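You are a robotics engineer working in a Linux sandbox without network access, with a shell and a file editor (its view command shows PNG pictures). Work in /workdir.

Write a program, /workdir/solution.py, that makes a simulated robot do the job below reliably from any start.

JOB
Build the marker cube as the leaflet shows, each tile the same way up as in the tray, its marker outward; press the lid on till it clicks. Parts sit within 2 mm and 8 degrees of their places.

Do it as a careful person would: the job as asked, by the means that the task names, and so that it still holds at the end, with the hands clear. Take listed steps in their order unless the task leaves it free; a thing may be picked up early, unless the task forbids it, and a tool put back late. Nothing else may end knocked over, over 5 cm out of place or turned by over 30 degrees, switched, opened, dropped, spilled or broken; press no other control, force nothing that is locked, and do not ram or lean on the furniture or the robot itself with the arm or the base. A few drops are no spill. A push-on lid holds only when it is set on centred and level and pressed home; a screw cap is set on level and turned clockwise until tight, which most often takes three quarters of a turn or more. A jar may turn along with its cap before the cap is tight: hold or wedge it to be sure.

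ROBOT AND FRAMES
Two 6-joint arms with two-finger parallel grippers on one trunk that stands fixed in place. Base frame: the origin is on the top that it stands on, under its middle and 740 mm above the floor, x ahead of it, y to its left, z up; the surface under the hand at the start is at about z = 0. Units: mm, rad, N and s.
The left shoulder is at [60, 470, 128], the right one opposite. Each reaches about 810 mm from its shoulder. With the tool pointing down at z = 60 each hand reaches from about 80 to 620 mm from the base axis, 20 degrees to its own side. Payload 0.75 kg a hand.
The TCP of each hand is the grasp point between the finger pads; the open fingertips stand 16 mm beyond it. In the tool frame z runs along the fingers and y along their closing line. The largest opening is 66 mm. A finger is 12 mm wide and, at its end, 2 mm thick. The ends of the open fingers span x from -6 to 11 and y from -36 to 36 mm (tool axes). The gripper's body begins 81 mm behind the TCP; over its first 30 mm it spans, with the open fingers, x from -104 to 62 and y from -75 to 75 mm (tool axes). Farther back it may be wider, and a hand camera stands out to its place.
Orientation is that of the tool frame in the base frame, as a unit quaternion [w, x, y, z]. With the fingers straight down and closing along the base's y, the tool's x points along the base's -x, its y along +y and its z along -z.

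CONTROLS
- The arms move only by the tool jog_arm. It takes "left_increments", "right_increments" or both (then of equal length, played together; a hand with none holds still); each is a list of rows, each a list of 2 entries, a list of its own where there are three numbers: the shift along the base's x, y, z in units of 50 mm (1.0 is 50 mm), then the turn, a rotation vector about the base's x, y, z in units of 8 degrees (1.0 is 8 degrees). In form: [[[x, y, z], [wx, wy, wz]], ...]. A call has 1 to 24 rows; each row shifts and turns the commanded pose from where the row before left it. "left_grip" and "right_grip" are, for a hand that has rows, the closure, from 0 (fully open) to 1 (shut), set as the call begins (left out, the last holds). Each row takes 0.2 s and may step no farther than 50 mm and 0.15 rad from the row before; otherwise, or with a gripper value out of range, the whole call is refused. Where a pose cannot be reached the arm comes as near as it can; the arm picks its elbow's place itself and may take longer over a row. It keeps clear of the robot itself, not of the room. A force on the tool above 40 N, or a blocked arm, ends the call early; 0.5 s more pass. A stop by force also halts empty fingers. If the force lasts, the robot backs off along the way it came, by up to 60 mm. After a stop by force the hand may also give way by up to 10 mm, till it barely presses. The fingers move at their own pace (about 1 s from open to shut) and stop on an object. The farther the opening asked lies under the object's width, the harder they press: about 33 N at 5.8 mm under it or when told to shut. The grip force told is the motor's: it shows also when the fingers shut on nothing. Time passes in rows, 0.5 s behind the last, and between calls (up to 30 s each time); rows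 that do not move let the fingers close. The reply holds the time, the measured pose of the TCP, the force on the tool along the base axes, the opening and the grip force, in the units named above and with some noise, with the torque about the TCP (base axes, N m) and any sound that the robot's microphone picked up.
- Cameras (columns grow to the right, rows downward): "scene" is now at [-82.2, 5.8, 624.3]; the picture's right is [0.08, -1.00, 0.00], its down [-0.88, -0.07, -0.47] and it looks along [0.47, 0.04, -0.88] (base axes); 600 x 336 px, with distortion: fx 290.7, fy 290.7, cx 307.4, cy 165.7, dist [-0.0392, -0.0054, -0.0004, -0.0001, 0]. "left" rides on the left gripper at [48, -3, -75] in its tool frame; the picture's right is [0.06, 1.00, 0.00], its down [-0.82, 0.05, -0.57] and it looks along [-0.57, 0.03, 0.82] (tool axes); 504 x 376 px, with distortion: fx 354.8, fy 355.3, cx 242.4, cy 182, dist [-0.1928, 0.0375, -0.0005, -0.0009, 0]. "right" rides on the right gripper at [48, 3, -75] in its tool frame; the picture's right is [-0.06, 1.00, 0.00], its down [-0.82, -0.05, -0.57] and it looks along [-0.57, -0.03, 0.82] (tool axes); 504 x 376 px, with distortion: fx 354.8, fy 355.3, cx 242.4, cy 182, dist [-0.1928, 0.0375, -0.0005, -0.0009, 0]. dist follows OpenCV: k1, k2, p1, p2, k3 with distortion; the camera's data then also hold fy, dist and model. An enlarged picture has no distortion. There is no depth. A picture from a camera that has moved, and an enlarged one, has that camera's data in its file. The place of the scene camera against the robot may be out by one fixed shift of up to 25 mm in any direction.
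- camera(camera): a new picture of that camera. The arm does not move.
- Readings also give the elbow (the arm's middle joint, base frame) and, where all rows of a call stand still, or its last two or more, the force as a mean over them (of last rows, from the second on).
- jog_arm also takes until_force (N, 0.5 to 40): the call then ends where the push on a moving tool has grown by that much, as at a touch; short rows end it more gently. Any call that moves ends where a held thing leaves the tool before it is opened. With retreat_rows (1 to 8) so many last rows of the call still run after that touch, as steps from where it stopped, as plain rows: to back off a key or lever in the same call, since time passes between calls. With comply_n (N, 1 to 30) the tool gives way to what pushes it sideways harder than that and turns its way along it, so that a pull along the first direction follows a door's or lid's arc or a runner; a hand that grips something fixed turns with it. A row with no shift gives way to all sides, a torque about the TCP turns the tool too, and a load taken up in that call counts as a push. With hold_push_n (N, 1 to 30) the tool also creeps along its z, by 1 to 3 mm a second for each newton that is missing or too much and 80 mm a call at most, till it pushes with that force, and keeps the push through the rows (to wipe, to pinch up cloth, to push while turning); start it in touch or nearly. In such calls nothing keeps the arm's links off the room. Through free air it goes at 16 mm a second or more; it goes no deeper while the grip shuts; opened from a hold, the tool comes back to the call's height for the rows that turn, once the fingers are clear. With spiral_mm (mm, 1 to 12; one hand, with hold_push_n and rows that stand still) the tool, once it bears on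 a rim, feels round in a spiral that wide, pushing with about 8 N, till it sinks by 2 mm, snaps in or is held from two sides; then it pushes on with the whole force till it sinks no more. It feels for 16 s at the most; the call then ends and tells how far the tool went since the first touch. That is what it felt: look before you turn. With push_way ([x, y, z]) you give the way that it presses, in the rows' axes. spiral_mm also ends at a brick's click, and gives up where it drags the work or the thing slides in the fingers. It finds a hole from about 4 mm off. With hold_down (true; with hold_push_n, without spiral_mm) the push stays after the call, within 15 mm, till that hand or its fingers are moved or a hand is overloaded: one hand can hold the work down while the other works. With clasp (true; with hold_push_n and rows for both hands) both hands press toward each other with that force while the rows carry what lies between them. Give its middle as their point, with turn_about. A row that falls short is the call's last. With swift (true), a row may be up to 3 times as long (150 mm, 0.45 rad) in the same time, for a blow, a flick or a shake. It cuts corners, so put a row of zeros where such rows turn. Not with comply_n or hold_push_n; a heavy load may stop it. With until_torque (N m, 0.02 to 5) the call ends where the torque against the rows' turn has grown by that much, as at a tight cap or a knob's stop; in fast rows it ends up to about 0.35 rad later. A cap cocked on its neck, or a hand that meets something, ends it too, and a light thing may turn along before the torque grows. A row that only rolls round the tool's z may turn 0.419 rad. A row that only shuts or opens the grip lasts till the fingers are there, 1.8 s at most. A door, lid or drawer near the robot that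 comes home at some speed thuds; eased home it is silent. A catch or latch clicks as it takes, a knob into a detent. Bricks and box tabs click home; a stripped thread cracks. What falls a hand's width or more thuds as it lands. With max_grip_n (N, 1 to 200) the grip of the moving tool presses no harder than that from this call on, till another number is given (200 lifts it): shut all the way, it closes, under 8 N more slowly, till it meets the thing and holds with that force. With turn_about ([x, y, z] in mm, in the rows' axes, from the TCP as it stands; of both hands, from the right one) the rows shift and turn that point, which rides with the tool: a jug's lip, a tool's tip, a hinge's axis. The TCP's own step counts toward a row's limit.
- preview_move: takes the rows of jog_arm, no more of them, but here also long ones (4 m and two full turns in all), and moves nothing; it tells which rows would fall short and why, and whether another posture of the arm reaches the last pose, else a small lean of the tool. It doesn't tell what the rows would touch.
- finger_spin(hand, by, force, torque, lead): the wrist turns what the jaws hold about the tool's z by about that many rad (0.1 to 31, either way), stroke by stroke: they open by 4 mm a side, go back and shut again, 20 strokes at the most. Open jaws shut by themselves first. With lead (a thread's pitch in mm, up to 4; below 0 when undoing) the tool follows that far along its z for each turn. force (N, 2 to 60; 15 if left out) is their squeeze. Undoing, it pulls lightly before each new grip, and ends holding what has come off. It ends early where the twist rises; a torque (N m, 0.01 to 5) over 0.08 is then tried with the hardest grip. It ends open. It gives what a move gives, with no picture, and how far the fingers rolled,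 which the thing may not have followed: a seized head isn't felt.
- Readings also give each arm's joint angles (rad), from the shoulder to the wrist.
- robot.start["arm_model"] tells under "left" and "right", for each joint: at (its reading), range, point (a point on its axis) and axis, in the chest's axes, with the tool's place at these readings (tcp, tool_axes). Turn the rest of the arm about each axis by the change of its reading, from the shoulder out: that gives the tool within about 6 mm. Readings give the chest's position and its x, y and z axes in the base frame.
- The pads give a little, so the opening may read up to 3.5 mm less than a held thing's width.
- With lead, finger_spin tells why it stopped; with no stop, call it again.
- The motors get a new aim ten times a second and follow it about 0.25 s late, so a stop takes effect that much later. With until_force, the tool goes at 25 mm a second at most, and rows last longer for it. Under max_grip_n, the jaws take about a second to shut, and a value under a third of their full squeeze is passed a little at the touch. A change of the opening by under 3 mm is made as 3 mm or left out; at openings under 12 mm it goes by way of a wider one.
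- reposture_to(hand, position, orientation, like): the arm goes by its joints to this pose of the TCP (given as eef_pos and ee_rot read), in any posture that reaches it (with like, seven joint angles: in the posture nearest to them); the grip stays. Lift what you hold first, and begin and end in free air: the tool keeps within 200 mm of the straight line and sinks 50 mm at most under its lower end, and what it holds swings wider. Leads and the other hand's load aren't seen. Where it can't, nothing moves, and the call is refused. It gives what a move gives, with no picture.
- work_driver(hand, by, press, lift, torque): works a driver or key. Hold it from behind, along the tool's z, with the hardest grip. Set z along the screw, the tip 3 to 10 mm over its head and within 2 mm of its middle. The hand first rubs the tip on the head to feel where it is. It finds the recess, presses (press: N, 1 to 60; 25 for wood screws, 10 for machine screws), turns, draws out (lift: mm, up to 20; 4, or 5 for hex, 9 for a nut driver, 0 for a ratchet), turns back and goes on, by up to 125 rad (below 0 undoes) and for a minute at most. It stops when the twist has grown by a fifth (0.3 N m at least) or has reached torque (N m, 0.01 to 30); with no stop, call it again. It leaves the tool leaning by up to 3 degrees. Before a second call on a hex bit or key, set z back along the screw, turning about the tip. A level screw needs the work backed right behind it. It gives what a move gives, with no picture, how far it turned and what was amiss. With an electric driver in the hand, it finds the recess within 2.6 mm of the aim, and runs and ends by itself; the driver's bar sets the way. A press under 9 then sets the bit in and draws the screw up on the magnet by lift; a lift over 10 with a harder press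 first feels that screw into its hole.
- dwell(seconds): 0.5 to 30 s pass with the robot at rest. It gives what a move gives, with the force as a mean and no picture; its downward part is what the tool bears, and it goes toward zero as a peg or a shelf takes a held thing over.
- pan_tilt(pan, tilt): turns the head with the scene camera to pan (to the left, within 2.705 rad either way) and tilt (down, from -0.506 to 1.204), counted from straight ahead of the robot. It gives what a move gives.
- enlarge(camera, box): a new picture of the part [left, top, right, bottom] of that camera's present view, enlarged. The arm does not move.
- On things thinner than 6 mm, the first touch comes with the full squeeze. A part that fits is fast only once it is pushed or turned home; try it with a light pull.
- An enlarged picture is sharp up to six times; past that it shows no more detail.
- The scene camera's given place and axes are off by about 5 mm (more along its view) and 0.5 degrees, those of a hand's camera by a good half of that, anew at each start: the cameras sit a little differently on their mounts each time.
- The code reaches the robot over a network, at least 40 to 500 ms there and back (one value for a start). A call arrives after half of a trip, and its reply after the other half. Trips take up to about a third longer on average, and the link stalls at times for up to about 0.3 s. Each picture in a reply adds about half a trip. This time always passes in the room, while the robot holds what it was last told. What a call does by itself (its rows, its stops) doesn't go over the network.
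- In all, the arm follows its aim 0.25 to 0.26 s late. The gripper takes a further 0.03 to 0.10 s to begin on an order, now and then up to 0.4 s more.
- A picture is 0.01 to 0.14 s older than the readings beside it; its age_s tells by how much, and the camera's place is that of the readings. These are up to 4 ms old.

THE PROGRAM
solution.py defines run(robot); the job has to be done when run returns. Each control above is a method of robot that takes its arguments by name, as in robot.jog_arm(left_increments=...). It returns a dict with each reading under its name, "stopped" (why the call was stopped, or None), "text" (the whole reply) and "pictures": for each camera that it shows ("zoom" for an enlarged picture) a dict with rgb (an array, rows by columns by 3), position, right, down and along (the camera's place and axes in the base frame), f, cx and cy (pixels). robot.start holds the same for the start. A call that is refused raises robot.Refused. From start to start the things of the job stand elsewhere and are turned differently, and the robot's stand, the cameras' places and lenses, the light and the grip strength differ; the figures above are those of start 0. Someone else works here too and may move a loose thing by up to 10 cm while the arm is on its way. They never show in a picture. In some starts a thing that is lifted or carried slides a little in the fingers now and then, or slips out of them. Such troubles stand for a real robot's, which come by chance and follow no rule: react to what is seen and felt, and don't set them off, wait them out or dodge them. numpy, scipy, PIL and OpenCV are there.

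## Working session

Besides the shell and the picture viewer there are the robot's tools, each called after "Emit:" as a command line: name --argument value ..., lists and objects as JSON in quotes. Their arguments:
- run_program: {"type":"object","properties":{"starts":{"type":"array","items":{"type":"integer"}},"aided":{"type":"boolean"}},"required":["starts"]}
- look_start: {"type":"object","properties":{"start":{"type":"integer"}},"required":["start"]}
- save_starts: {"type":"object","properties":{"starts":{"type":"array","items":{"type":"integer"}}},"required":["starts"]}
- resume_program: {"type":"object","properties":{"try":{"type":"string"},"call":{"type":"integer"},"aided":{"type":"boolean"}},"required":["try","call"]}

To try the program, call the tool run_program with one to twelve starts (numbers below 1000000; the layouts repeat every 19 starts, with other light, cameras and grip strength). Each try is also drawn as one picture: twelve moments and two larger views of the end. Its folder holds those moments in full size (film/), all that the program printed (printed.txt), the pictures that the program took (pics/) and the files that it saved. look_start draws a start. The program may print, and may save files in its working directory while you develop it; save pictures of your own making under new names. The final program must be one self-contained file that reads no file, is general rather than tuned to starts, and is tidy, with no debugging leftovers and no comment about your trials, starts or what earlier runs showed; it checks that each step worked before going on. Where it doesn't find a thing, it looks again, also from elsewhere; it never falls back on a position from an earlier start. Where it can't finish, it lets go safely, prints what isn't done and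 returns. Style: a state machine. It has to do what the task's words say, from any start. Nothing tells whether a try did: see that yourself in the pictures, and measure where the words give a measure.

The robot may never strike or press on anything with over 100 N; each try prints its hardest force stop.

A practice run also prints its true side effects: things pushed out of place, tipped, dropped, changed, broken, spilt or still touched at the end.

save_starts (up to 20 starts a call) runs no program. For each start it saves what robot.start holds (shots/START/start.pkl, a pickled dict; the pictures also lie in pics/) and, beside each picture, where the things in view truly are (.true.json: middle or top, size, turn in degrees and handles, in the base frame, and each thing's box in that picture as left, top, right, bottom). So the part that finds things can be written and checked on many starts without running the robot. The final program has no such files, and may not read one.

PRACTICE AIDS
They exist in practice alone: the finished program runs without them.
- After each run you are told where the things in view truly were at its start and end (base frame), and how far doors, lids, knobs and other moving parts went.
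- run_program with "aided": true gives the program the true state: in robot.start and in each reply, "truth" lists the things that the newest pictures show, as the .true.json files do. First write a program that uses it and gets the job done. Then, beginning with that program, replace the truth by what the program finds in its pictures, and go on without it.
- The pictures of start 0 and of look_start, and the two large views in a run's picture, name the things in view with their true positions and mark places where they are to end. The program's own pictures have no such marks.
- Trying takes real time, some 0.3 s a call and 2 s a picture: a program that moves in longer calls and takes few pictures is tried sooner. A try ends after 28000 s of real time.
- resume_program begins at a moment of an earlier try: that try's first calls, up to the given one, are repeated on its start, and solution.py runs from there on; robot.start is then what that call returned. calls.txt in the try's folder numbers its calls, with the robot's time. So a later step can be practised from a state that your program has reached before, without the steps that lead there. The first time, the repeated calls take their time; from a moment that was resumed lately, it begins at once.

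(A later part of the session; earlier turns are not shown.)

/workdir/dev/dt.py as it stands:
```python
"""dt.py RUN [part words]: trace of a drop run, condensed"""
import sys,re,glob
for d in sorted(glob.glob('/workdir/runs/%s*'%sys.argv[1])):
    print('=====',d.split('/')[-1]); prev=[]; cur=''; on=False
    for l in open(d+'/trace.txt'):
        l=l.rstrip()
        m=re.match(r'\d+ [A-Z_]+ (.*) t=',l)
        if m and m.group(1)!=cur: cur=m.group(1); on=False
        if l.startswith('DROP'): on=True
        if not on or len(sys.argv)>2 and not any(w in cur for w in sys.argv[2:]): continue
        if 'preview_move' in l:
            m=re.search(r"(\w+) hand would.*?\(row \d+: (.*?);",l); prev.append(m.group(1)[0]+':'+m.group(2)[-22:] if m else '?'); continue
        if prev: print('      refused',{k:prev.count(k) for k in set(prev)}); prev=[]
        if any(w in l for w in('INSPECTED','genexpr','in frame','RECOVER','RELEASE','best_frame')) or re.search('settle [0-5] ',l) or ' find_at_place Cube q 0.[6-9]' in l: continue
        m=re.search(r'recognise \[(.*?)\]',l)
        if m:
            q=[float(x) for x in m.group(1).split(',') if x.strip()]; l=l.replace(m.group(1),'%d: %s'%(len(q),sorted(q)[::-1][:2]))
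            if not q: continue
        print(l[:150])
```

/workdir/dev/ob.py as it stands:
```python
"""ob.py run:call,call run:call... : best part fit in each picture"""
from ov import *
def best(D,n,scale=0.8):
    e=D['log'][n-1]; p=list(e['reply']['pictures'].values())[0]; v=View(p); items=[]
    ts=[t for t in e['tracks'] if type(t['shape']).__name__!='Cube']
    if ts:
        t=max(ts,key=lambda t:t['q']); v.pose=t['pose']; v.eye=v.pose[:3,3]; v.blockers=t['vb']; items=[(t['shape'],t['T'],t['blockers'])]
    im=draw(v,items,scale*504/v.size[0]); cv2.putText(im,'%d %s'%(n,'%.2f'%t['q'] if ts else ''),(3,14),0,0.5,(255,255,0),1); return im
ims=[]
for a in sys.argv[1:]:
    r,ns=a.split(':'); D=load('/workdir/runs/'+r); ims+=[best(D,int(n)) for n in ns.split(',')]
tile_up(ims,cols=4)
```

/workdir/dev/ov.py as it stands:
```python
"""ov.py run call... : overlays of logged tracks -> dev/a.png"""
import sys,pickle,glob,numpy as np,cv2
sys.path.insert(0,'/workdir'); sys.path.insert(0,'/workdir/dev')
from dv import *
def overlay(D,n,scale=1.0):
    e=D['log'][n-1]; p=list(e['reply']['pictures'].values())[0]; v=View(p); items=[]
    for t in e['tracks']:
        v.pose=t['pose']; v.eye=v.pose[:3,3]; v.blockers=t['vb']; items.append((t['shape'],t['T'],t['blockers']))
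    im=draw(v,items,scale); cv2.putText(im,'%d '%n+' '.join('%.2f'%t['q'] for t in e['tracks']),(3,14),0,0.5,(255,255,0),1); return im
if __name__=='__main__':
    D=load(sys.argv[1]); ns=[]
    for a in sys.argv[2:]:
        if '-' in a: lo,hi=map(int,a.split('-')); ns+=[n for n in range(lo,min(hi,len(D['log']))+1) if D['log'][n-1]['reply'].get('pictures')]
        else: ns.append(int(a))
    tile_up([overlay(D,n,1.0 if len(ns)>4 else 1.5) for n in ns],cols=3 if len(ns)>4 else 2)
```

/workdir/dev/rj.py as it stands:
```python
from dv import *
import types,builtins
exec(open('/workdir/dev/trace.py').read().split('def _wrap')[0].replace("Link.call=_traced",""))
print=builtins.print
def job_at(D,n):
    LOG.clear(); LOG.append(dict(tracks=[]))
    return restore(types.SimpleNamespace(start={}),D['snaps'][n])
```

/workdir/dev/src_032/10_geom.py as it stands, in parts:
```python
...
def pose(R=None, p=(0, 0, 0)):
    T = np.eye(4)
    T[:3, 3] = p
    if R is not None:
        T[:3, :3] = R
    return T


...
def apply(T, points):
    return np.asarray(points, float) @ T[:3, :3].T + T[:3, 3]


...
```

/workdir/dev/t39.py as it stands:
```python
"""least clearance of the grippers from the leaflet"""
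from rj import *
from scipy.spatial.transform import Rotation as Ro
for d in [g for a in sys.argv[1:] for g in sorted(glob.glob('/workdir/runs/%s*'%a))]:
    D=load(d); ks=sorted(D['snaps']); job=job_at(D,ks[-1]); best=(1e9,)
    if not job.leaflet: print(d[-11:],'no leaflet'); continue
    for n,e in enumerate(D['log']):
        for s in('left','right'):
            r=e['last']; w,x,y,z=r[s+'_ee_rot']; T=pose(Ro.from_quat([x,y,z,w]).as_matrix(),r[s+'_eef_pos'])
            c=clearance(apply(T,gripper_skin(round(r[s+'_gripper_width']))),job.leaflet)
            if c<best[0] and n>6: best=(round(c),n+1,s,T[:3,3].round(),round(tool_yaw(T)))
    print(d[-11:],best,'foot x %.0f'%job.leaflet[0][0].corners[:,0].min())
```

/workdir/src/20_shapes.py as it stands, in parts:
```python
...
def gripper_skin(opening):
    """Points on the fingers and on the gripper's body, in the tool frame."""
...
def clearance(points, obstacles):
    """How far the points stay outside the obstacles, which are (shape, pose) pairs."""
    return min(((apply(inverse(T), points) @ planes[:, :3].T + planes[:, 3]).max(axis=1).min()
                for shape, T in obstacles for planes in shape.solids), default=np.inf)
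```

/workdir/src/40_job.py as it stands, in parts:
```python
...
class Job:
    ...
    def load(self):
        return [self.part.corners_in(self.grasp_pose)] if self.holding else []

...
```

View /workdir/dev/a.png

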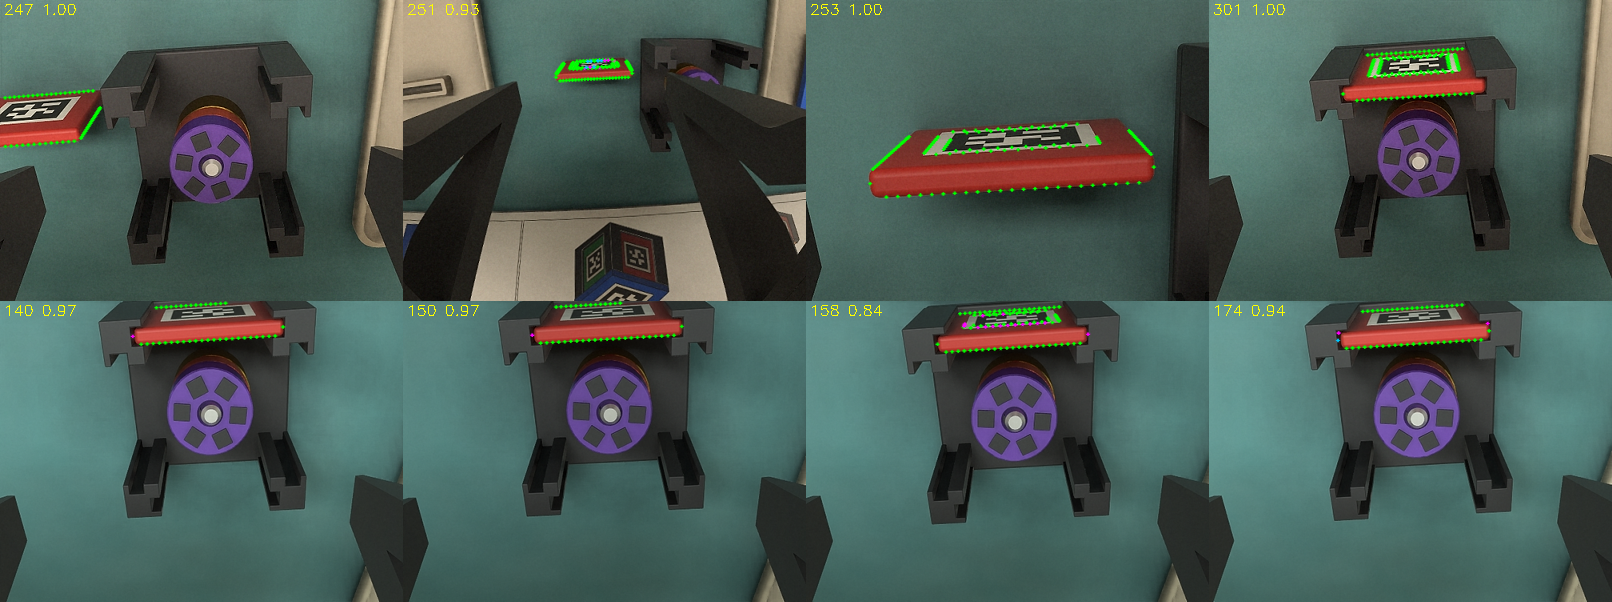

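```bash
cd /workdir; python dev/dt.py 033_start10 red | cut -c1-150 | head -32; python dev/dt.py 033_start11 damper | cut -c1-150 | head -48;  python dev/dt.py 033_start12 | cut -c1-150 | head -8; cd dev; python t39.py 033_start16
```

```text
===== 033_start10
DROP red tile route [189.3 -63.7 109.7] yaw 150 up [ 0. -0. -1.]
carry: dropped on purpose
133 INSPECT red tile t=177
      135 find_at_place Cube q 0.84 [194.69 -29.75  -1.14] yaw -119.8 tilt [-0.  -0.1]
      135 recognise [10: [1.0, 1.0]] [182.1 -46.6  20.4] yaw 148 up [ 0.94 -0.33 -0.1 ]
135 PLAN red tile t=178
plan: no hand can bring the red tile to its place
137 INSPECT red tile t=187
      139 find_at_place Cube q 0.81 [194.48 -29.94  -0.89] yaw -119.8 tilt [-0. -0.]
      139 recognise [14: [1.0, 0.98]] [180.4 -50.8  20. ] yaw 132 up [ 0.92 -0.38 -0.01]
139 PLAN red tile t=188
   plan right MEET source [173.6 -43.3  20.9] yaw 132 up [ 0.92 -0.38 -0.01] tool yaw -141 tip [11.    0.   21.82] place yaw -120 pitch -89
140 APPROACH red tile t=188
      143 recognise [1: [0.96]] [183.3 -48.4  17.9] yaw 128 up [ 0.92 -0.38  0.02]
      145 approach Plate q 0.83 [188.2 -41.9  22.7] yaw 136 up [ 0.92 -0.38 -0.03]
145 GRASP red tile t=206
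grasp: the fingers do not get to the red tile
148 INSPECT red tile t=211
      151 find_at_place Cube q 0.82 [195.99 -28.81  -1.35] yaw -120.2 tilt [0.1 0. ]
      151 recognise [25: [1.0, 0.98]] [165.29 -61.07   8.1 ] yaw -138.0 tilt [-9.2 -9.3]
151 PLAN red tile t=220
   plan right  source [156.96 -54.73   9.45] yaw -138.0 tilt [-9.2 -9.3] tool yaw -48 tip [ 0.  0. 27.] place yaw -30 pitch 10
152 APPROACH red tile t=220
      154 recognise [18: [0.98, 0.98]] [186.9 -49.8  12.9] yaw 133 up [ 0.91 -0.41 -0.03]
154 PLAN red tile t=233
plan: no hand can bring the red tile to its place
154 FINISH red tile t=233
not fitted: red tile, green tile, yellow tile, orange tile, lid
===== 033_start11
DROP rubber damper frame [211.6   7.1  78.9] yaw -165 up [ 0.    0.01 -1.  ]
carry: dropped on purpose
58 INSPECT rubber damper t=84
      60 find_at_place Cube q 0.88 [214.09   3.9    0.26] yaw -74.7 tilt [-0.1  0.1]
      60 recognise [25: [0.92, 0.92]] [196.   19.7  19.7] yaw 58 up [0. 1. 0.]
60 PLAN rubber damper t=86
   plan left MEET source [197.7  17.3  19.5] yaw 58 up [0. 1. 0.] tool yaw -32 tip [-0.   -2.77  5.66] place yaw 105 pitch -67
61 APPROACH rubber damper t=86
      63 recognise [25: [0.72, 0.64]] [211.8  21.2   6.9] yaw -39 up [0.04 0.97 0.23]
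63 PLAN rubber damper t=95
plan: no hand can bring the rubber damper to its place
65 INSPECT rubber damper t=104
      67 find_at_place Cube q 0.86 [214.43   3.8    0.4 ] yaw -74.8 tilt [ 0.  -0.1]
      67 recognise [25: [0.9, 0.9]] [196.4  19.7  19.5] yaw 58 up [-0.    1.    0.01]
67 PLAN rubber damper t=107
   plan left MEET source [197.8  17.4  19.1] yaw 58 up [-0.    1.    0.01] tool yaw 148 tip [ 0.   -3.    4.47] place yaw 105 pitch 89
68 APPROACH rubber damper t=107
      71 recognise [1: [0.88]] [196.7  18.9  20.3] yaw 58 up [-0.    1.   -0.01]
      73 approach Ring q 0.82 [196.   19.   19.5] yaw 58 up [-0.    1.   -0.02]
73 GRASP rubber damper t=122
77 HAND_OVER rubber damper t=128
      81 close_in Ring q 0.86 [238.1   7.5 184.4] yaw 3 up [-0.06  0.7   0.71]
      83 close_in Ring q 0.74 [237.3   7.2 184.8] yaw 4 up [-0.08  0.7   0.71]
      85 close_in Ring q 0.78 [237.4   7.2 184.8] yaw 4 up [-0.07  0.69  0.72]
93 PLAN rubber damper t=159
   plan right  source [197.4  16.7  19.1] yaw 58 up [-0.    1.   -0.02] tool yaw 58 tip [0.23 0.41 2.8 ] place yaw 15 pitch 0
94 CARRY rubber damper t=159
96 ENGAGE rubber damper t=162
      98 track_load Ring q 0.68 [213.67   7.36  41.55] yaw 10.5 tilt [ 0.4 -3.3]
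      102 track_load Ring q 0.48 [210.22   6.77  25.48] yaw 10.6 tilt [-0.7  1. ]
      104 track_load Ring q 0.64 [210.73   7.51  35.37] yaw 10.2 tilt [-1.6  6.4]
release: the rubber damper sticks at the entry
105 SURVEY rubber damper t=173
108 PLAN rubber damper t=177
   plan right  source [197.4  16.7  19.1] yaw 58 up [-0.    1.   -0.02] tool yaw 72 tip [ 1.49 -0.03  3.3 ] place yaw -79 pitch 13
109 CARRY rubber damper t=177
111 ENGAGE rubber damper t=182
      123 track_load Ring q 0.62 [214.01   7.99  35.55] yaw -80.2 tilt [1.  1.4]
release: the rubber damper sticks at the entry
124 SURVEY rubber damper t=197
127 PLAN rubber damper t=202
plan: no hand can bring the rubber damper to its place
127 FINISH rubber damper t=202
not fitted: rubber damper, motion sensor, red tile, green tile, yellow tile, orange tile, lid
===== 033_start12
DROP brass ballast route [167.3  -8.3  78.1] yaw 175 up [ 0. -0. -1.]
carry: dropped on purpose
26 INSPECT brass ballast t=34
      28 find_at_place Cube q 0.85 [186.99 -21.9    0.72] yaw -95.0 tilt [0.1 0. ]
      28 recognise [25: [0.52, 0.43]] [155.1 -26.9   9. ] yaw -105 up [0.09 0.78 0.62]
28 PLAN brass ballast t=36
plan: no hand can bring the brass ballast to its place
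033_start16 (21, 255, 'right', array([240., -22.,  77.]), 3) foot x 303
```

```bash
cd /workdir; grep -n "recognise\|plan" runs/033_start12/trace.txt | sed -E 's/\[[0-9., ]{60,}\]//' | cut -c1-140 | tail -8; sed -n '/^96 ENGAGE/,$p' runs/033_start11/trace.txt | grep "in frame\|RELEASE\|settle" | cut -c1-150; cd dev; python ob.py 033_start12:28,32,36 033_start11:98,102,104,123 033_start10:135
```

```text
12:      16 recognise [0.9] [118.75  22.4    0.34] yaw -9.8 tilt [-0.3 -1. ]
41:      28 recognise  [155.1 -26.9   9. ] yaw -105 up [0.09 0.78 0.62]
43:plan: no hand can bring the brass ballast to its place
67:      32 recognise  [154.9 -26.9   9.1] yaw -107 up [0.03 0.79 0.62]
69:plan: no hand can bring the brass ballast to its place
93:      36 recognise  [155.4 -26.7   9. ] yaw -108 up [0.01 0.79 0.62]
95:plan: no hand can bring the brass ballast to its place
119:      40 recognise  [155.1 -26.7   9. ] yaw -108 up [0.01 0.79 0.62]
   98 in frame [ 2.33 -0.32 23.39] yaw 0.2 tilt [ -0.1 -10.8] z 43.39 F [-8.5, -20.9, 0.1] tip [0.24 0.1  8.69]
   settle 2 left [0.16 0.4  4.18]
   102 in frame [-0.85 -0.1  17.26] yaw 0.3 tilt [-0.   0.4] z 37.26 F [-4.5, -11.1, 2.6] tip [0.25 0.1  8.71]
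102 RELEASE rubber damper t=169
   104 in frame [-2.58  0.39 21.53] yaw -0.0 tilt [-1.7  6. ] z 41.53 F [4.5, 9.2, 21.6] tip [ 1.49 -0.03  3.3 ]
   113 in frame [ 1.92 -1.59 24.32] yaw 0.1 tilt [-4.7 -8.2] z 44.32 F [6.4, 17.2, -2.1] tip [1.43 0.02 7.25]
   settle 4 left [ 0.03 -0.14  2.7 ]
   119 in frame [ 1.3  -1.18 18.05] yaw 0.9 tilt [-1.8 -3.5] z 38.05 F [-3.0, -8.2, 4.5] tip [ 1.5  -0.04  7.21]
   121 in frame [ 1.41 -0.75 16.65] yaw 0.7 tilt [-1.8 -3.7] z 36.65 F [-1.5, -6.9, 7.8] tip [ 1.51 -0.07  7.39]
121 RELEASE rubber damper t=193
   123 in frame [ 0.92 -1.63 18.78] yaw -2.3 tilt [-8.4 -0.2] z 38.78 F [1.8, -0.2, 8.3] tip [1.32 0.29 6.65]
```

View /workdir/dev/a.png

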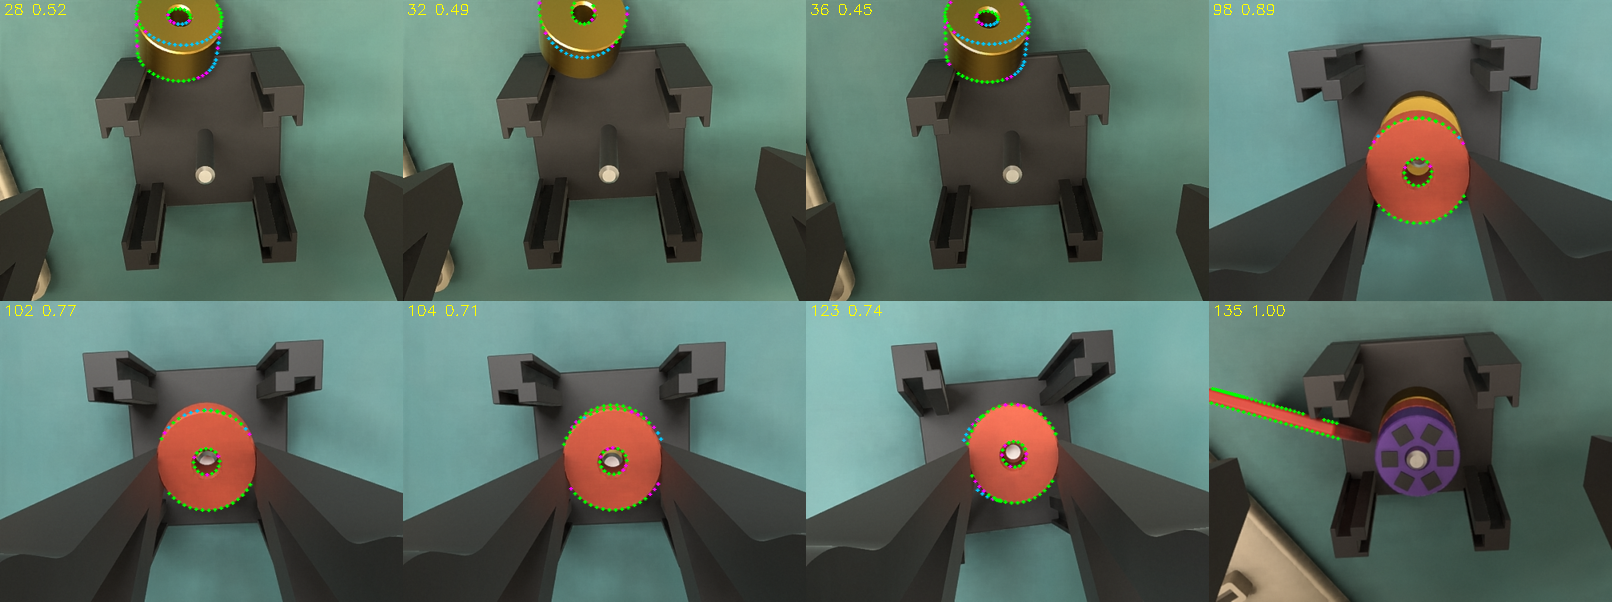

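```bash
cd /workdir/dev; cat > t40.py <<'E'
from rj import *
D=load('/workdir/runs/033_start16'); S=D['snaps']; last=None
for n in sorted(S):
    if S[n]['job']['state'][1]=='SURVEY':
        for m in range(n,n+8):
            e=D['log'][m]
            if e['name']=='enlarge' and e['args']['camera']=='scene':
                im=e['reply']['pictures']['zoom']['rgb'].astype(float)[:45,150:450]
                if last is not None: print(m+1,round(abs(im-last).mean(),1),end=' | ')
                last=im; break
E
python t40.py; echo; grep -n "^[0-9]* [A-Z_]* \|^DROP" ../runs/033_start16/trace.txt | cut -d: -f2 | cut -c1-40 | awk '$1>130 && $1<330' | tr '\n' ';' | cut -c1-1500
```

```text
33 1.2 | 58 1.2 | 90 1.2 | 113 1.2 | 140 1.2 | 161 1.2 | 204 1.2 | 273 22.3 | 295 1.2 | 337 1.2 | 
   132 in frame [ 0.41 -0.11 38.68] yaw ;132 RELEASE red tile t=228;   134 in frame [ 0.03 -0.14 19.2 ] yaw ;135 INSPECT red tile t=233;      137 find_at_place Cube q 0.87 [197;      137 INSPECTED q 1.00 colour 1.00 [;137 SURVEY green tile t=235;      140 best_frame [0.71] [208.81 -16.;      141 recognise [1.0, 0.88, 1.0, 0.8;141 PLAN green tile t=240;142 APPROACH green tile t=240;      144 recognise [0.9] [  95.34 -230.;      146 approach Plate q 0.99 [  95.58;146 GRASP green tile t=250;152 RECOVER green tile t=266;154 INSPECT green tile t=269;      156 find_at_place Cube q 0.84 [197;      156 INSPECTED q 0.00 colour 0.00 [;      156 INSPECTED q 0.04 colour 0.00 [;      156 INSPECTED q 0.03 colour 0.00 [;      156 INSPECTED q 0.07 colour 0.00 [;      156 INSPECTED q 0.05 colour 0.00 [;      156 INSPECTED q 0.08 colour 0.00 [;      156 INSPECTED q 0.09 colour 0.00 [;      156 INSPECTED q 0.08 colour 0.00 [;      156 INSPECTED q 0.07 colour 0.00 [;      156 INSPECTED q 0.07 colour 0.00 [;      156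 INSPECTED q 0.06 colour 0.00 [;      156 INSPECTED q 0.06 colour 0.00 [;      156 INSPECTED q 0.05 colour 0.00 [;      156 INSPECTED q 0.02 colour 0.00 [;      156 INSPECTED q 0.04 colour 0.00 [;      156 <genexpr> Plate q 0.11 [209.13;      156 <genexpr> Plate q 0.13 [198.6 ;      156 <genexpr> Plate q 0.14 [207.43;      156 <genexpr> Plate q 0.13 [207.45;      156 <genexpr> Plate q 0.18 [206.97;      156 <genexpr> Plate q 0.14 [207.72;      156 <genexpr> Plate q 0.20 [209.38;      
```

```bash
cd /workdir/dev; python dt.py 033_start16 yellow | cut -c1-150 | head -20; python - <<'E'
from rj import *
from scipy.spatial.transform import Rotation as Ro
D=load('/workdir/runs/033_start16'); job=job_at(D,sorted(D['snaps'])[-1])
for n in range(215,272):
    e=D['log'][n]; r=e['last']
    if e['name']!='jog_arm': continue
    s='left' if 'left_increments' in e['args'] else 'right'
    w,x,y,z=r[s+'_ee_rot']; T=pose(Ro.from_quat([x,y,z,w]).as_matrix(),r[s+'_eef_pos'])
    c=clearance(apply(T,gripper_skin(round(r[s+'_gripper_width']))),job.leaflet); cw=clearance(np.array([apply(T,(0,0,-d)) for d in(120,160,200,240)]),job.leaflet)
    if c<45 or cw<70: print(n+1,s,T[:3,3].round(),T[:3,2].round(1),round(c),round(cw),r[s+'_wrist_force'])
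E
```

```text
===== 033_start16
DROP yellow tile frame [213.6   5.7 109.7] yaw 19 up [-0. -0. -1.]
carry: dropped on purpose
219 INSPECT yellow tile t=394
      221 find_at_place Cube q 0.70 [196.4   -9.76  -2.99] yaw -71.2 tilt [0.  0.5]
      221 recognise [25: [0.87, 0.85]] [229.5 -16.1  72.9] yaw -86 up [-0.72  0.21 -0.66]
221 PLAN yellow tile t=395
      refused {'l:uld meet the other arm': 12}
   plan right MEET source [249.7 -23.   75.9] yaw -86 up [-0.72  0.21 -0.66] tool yaw -73 tip [-8.08  0.   14.53] place yaw 108 pitch 47
234 APPROACH yellow tile t=395
      237 recognise [1: [1.0]] [228.6 -16.2  71.4] yaw 94 up [ 0.72 -0.22 -0.66]
      237 recognise [25: [1.0, 1.0]] [214.47   4.75  40.1 ] yaw 105.0 tilt [ 4.2 14.8]
237 PLAN yellow tile t=421
   plan right  source [234.72  -2.13  43.1 ] yaw 105.0 tilt [ 4.2 14.8] tool yaw -163 tip [ 0.  0. 27.] place yaw -162 pitch 0
238 APPROACH yellow tile t=421
      241 recognise [1: [0.2]] None
      241 recognise [25: [0.99, 0.96]] [214.4  13.2  44. ] yaw 95 up [0.71 0.21 0.67]
241 PLAN yellow tile t=437
   plan right  source [234.7   6.3  47. ] yaw 95 up [0.71 0.21 0.67] tool yaw 17 tip [ 0.  0. 36.] place yaw 18 pitch 0
242 APPROACH yellow tile t=437
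244 right [248. -63. 120.] [-0.3  0.6 -0.7] 29 119 [11.1, 10.8, -1.5]
246 right [246. -35.  94.] [-0.3  0.6 -0.7] 23 109 [-10.5, -12.1, 5.5]
248 right [240. -23.  78.] [-0.3  0.6 -0.7] 23 110 [-9.4, -12.2, 4.0]
249 right [241. -22.  78.] [-0.3  0.6 -0.7] 22 109 [-4.1, -4.3, 5.7]
250 right [239. -22.  76.] [-0.3  0.6 -0.7] 22 109 [4.2, 6.3, 3.8]
251 right [239. -22.  76.] [-0.4  0.6 -0.7] 22 109 [-0.2, 3.6, 1.7]
252 right [238. -22.  76.] [-0.4  0.6 -0.7] 23 109 [1.8, 3.9, 1.4]
253 right [238. -23.  76.] [-0.3  0.6 -0.7] 23 110 [-1.7, 3.2, 0.3]
254 right [239. -22.  76.] [-0.3  0.6 -0.7] 22 110 [-4.9, -1.3, -1.0]
255 right [240. -22.  77.] [-0.3  0.6 -0.7] 21 109 [1.9, 3.4, 0.4]
256 right [241. -23.  86.] [-0.4  0.6 -0.7] 25 113 [-2.2, -0.5, -9.0]
```

```bash
cd /workdir; ls; ls dev; wc -l src/*.py
```

```text
dev
pics
runs
shots
solution.py
src
start0
a.png
an1.py
an2.py
an3.py
an4.py
an5.py
an6.py
an7.py
an8.py
an9.py
b.png
brief.py
common.py
db.npy
db.py
drop.py
dt.py
dv.py
e.py
e1.py
e2.py
e3.py
e4.py
e5.py
e6.py
e7.py
e8.py
e9.py
ed.py
ed1.py
ed2.py
ed3.py
ed4.py
ed5.py
ed6.py
explib.py
jq.py
kin.py
m0.png
m18.png
m9.png
mk.sh
mont.py
ob.py
ov.py
p1.py
plot.py
pr.py
replay.py
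rj.py
rs.py
slides.py
src_019
src_022
src_024
src_028
src_032
stop.py
sub.py
t1.py
t2.py
t20.py
t21.py
t22.py
t23.py
t24.py
t25.py
t26.py
t27.py
t28.py
t29.py
t3.py
t30.py
t31.py
t32.py
t33.py
t34.py
t35.py
t36.py
t37.py
t38.py
t39.py
t4.py
t40.py
t5.py
t6.py
t7.py
t8.py
t9.py
trace.py
vis0.py
   14 src/00_head.py
   71 src/10_geom.py
  211 src/20_shapes.py
  236 src/25_vision.py
  390 src/30_arm.py
  359 src/35_parts.py
  543 src/40_job.py
 1824 total
```

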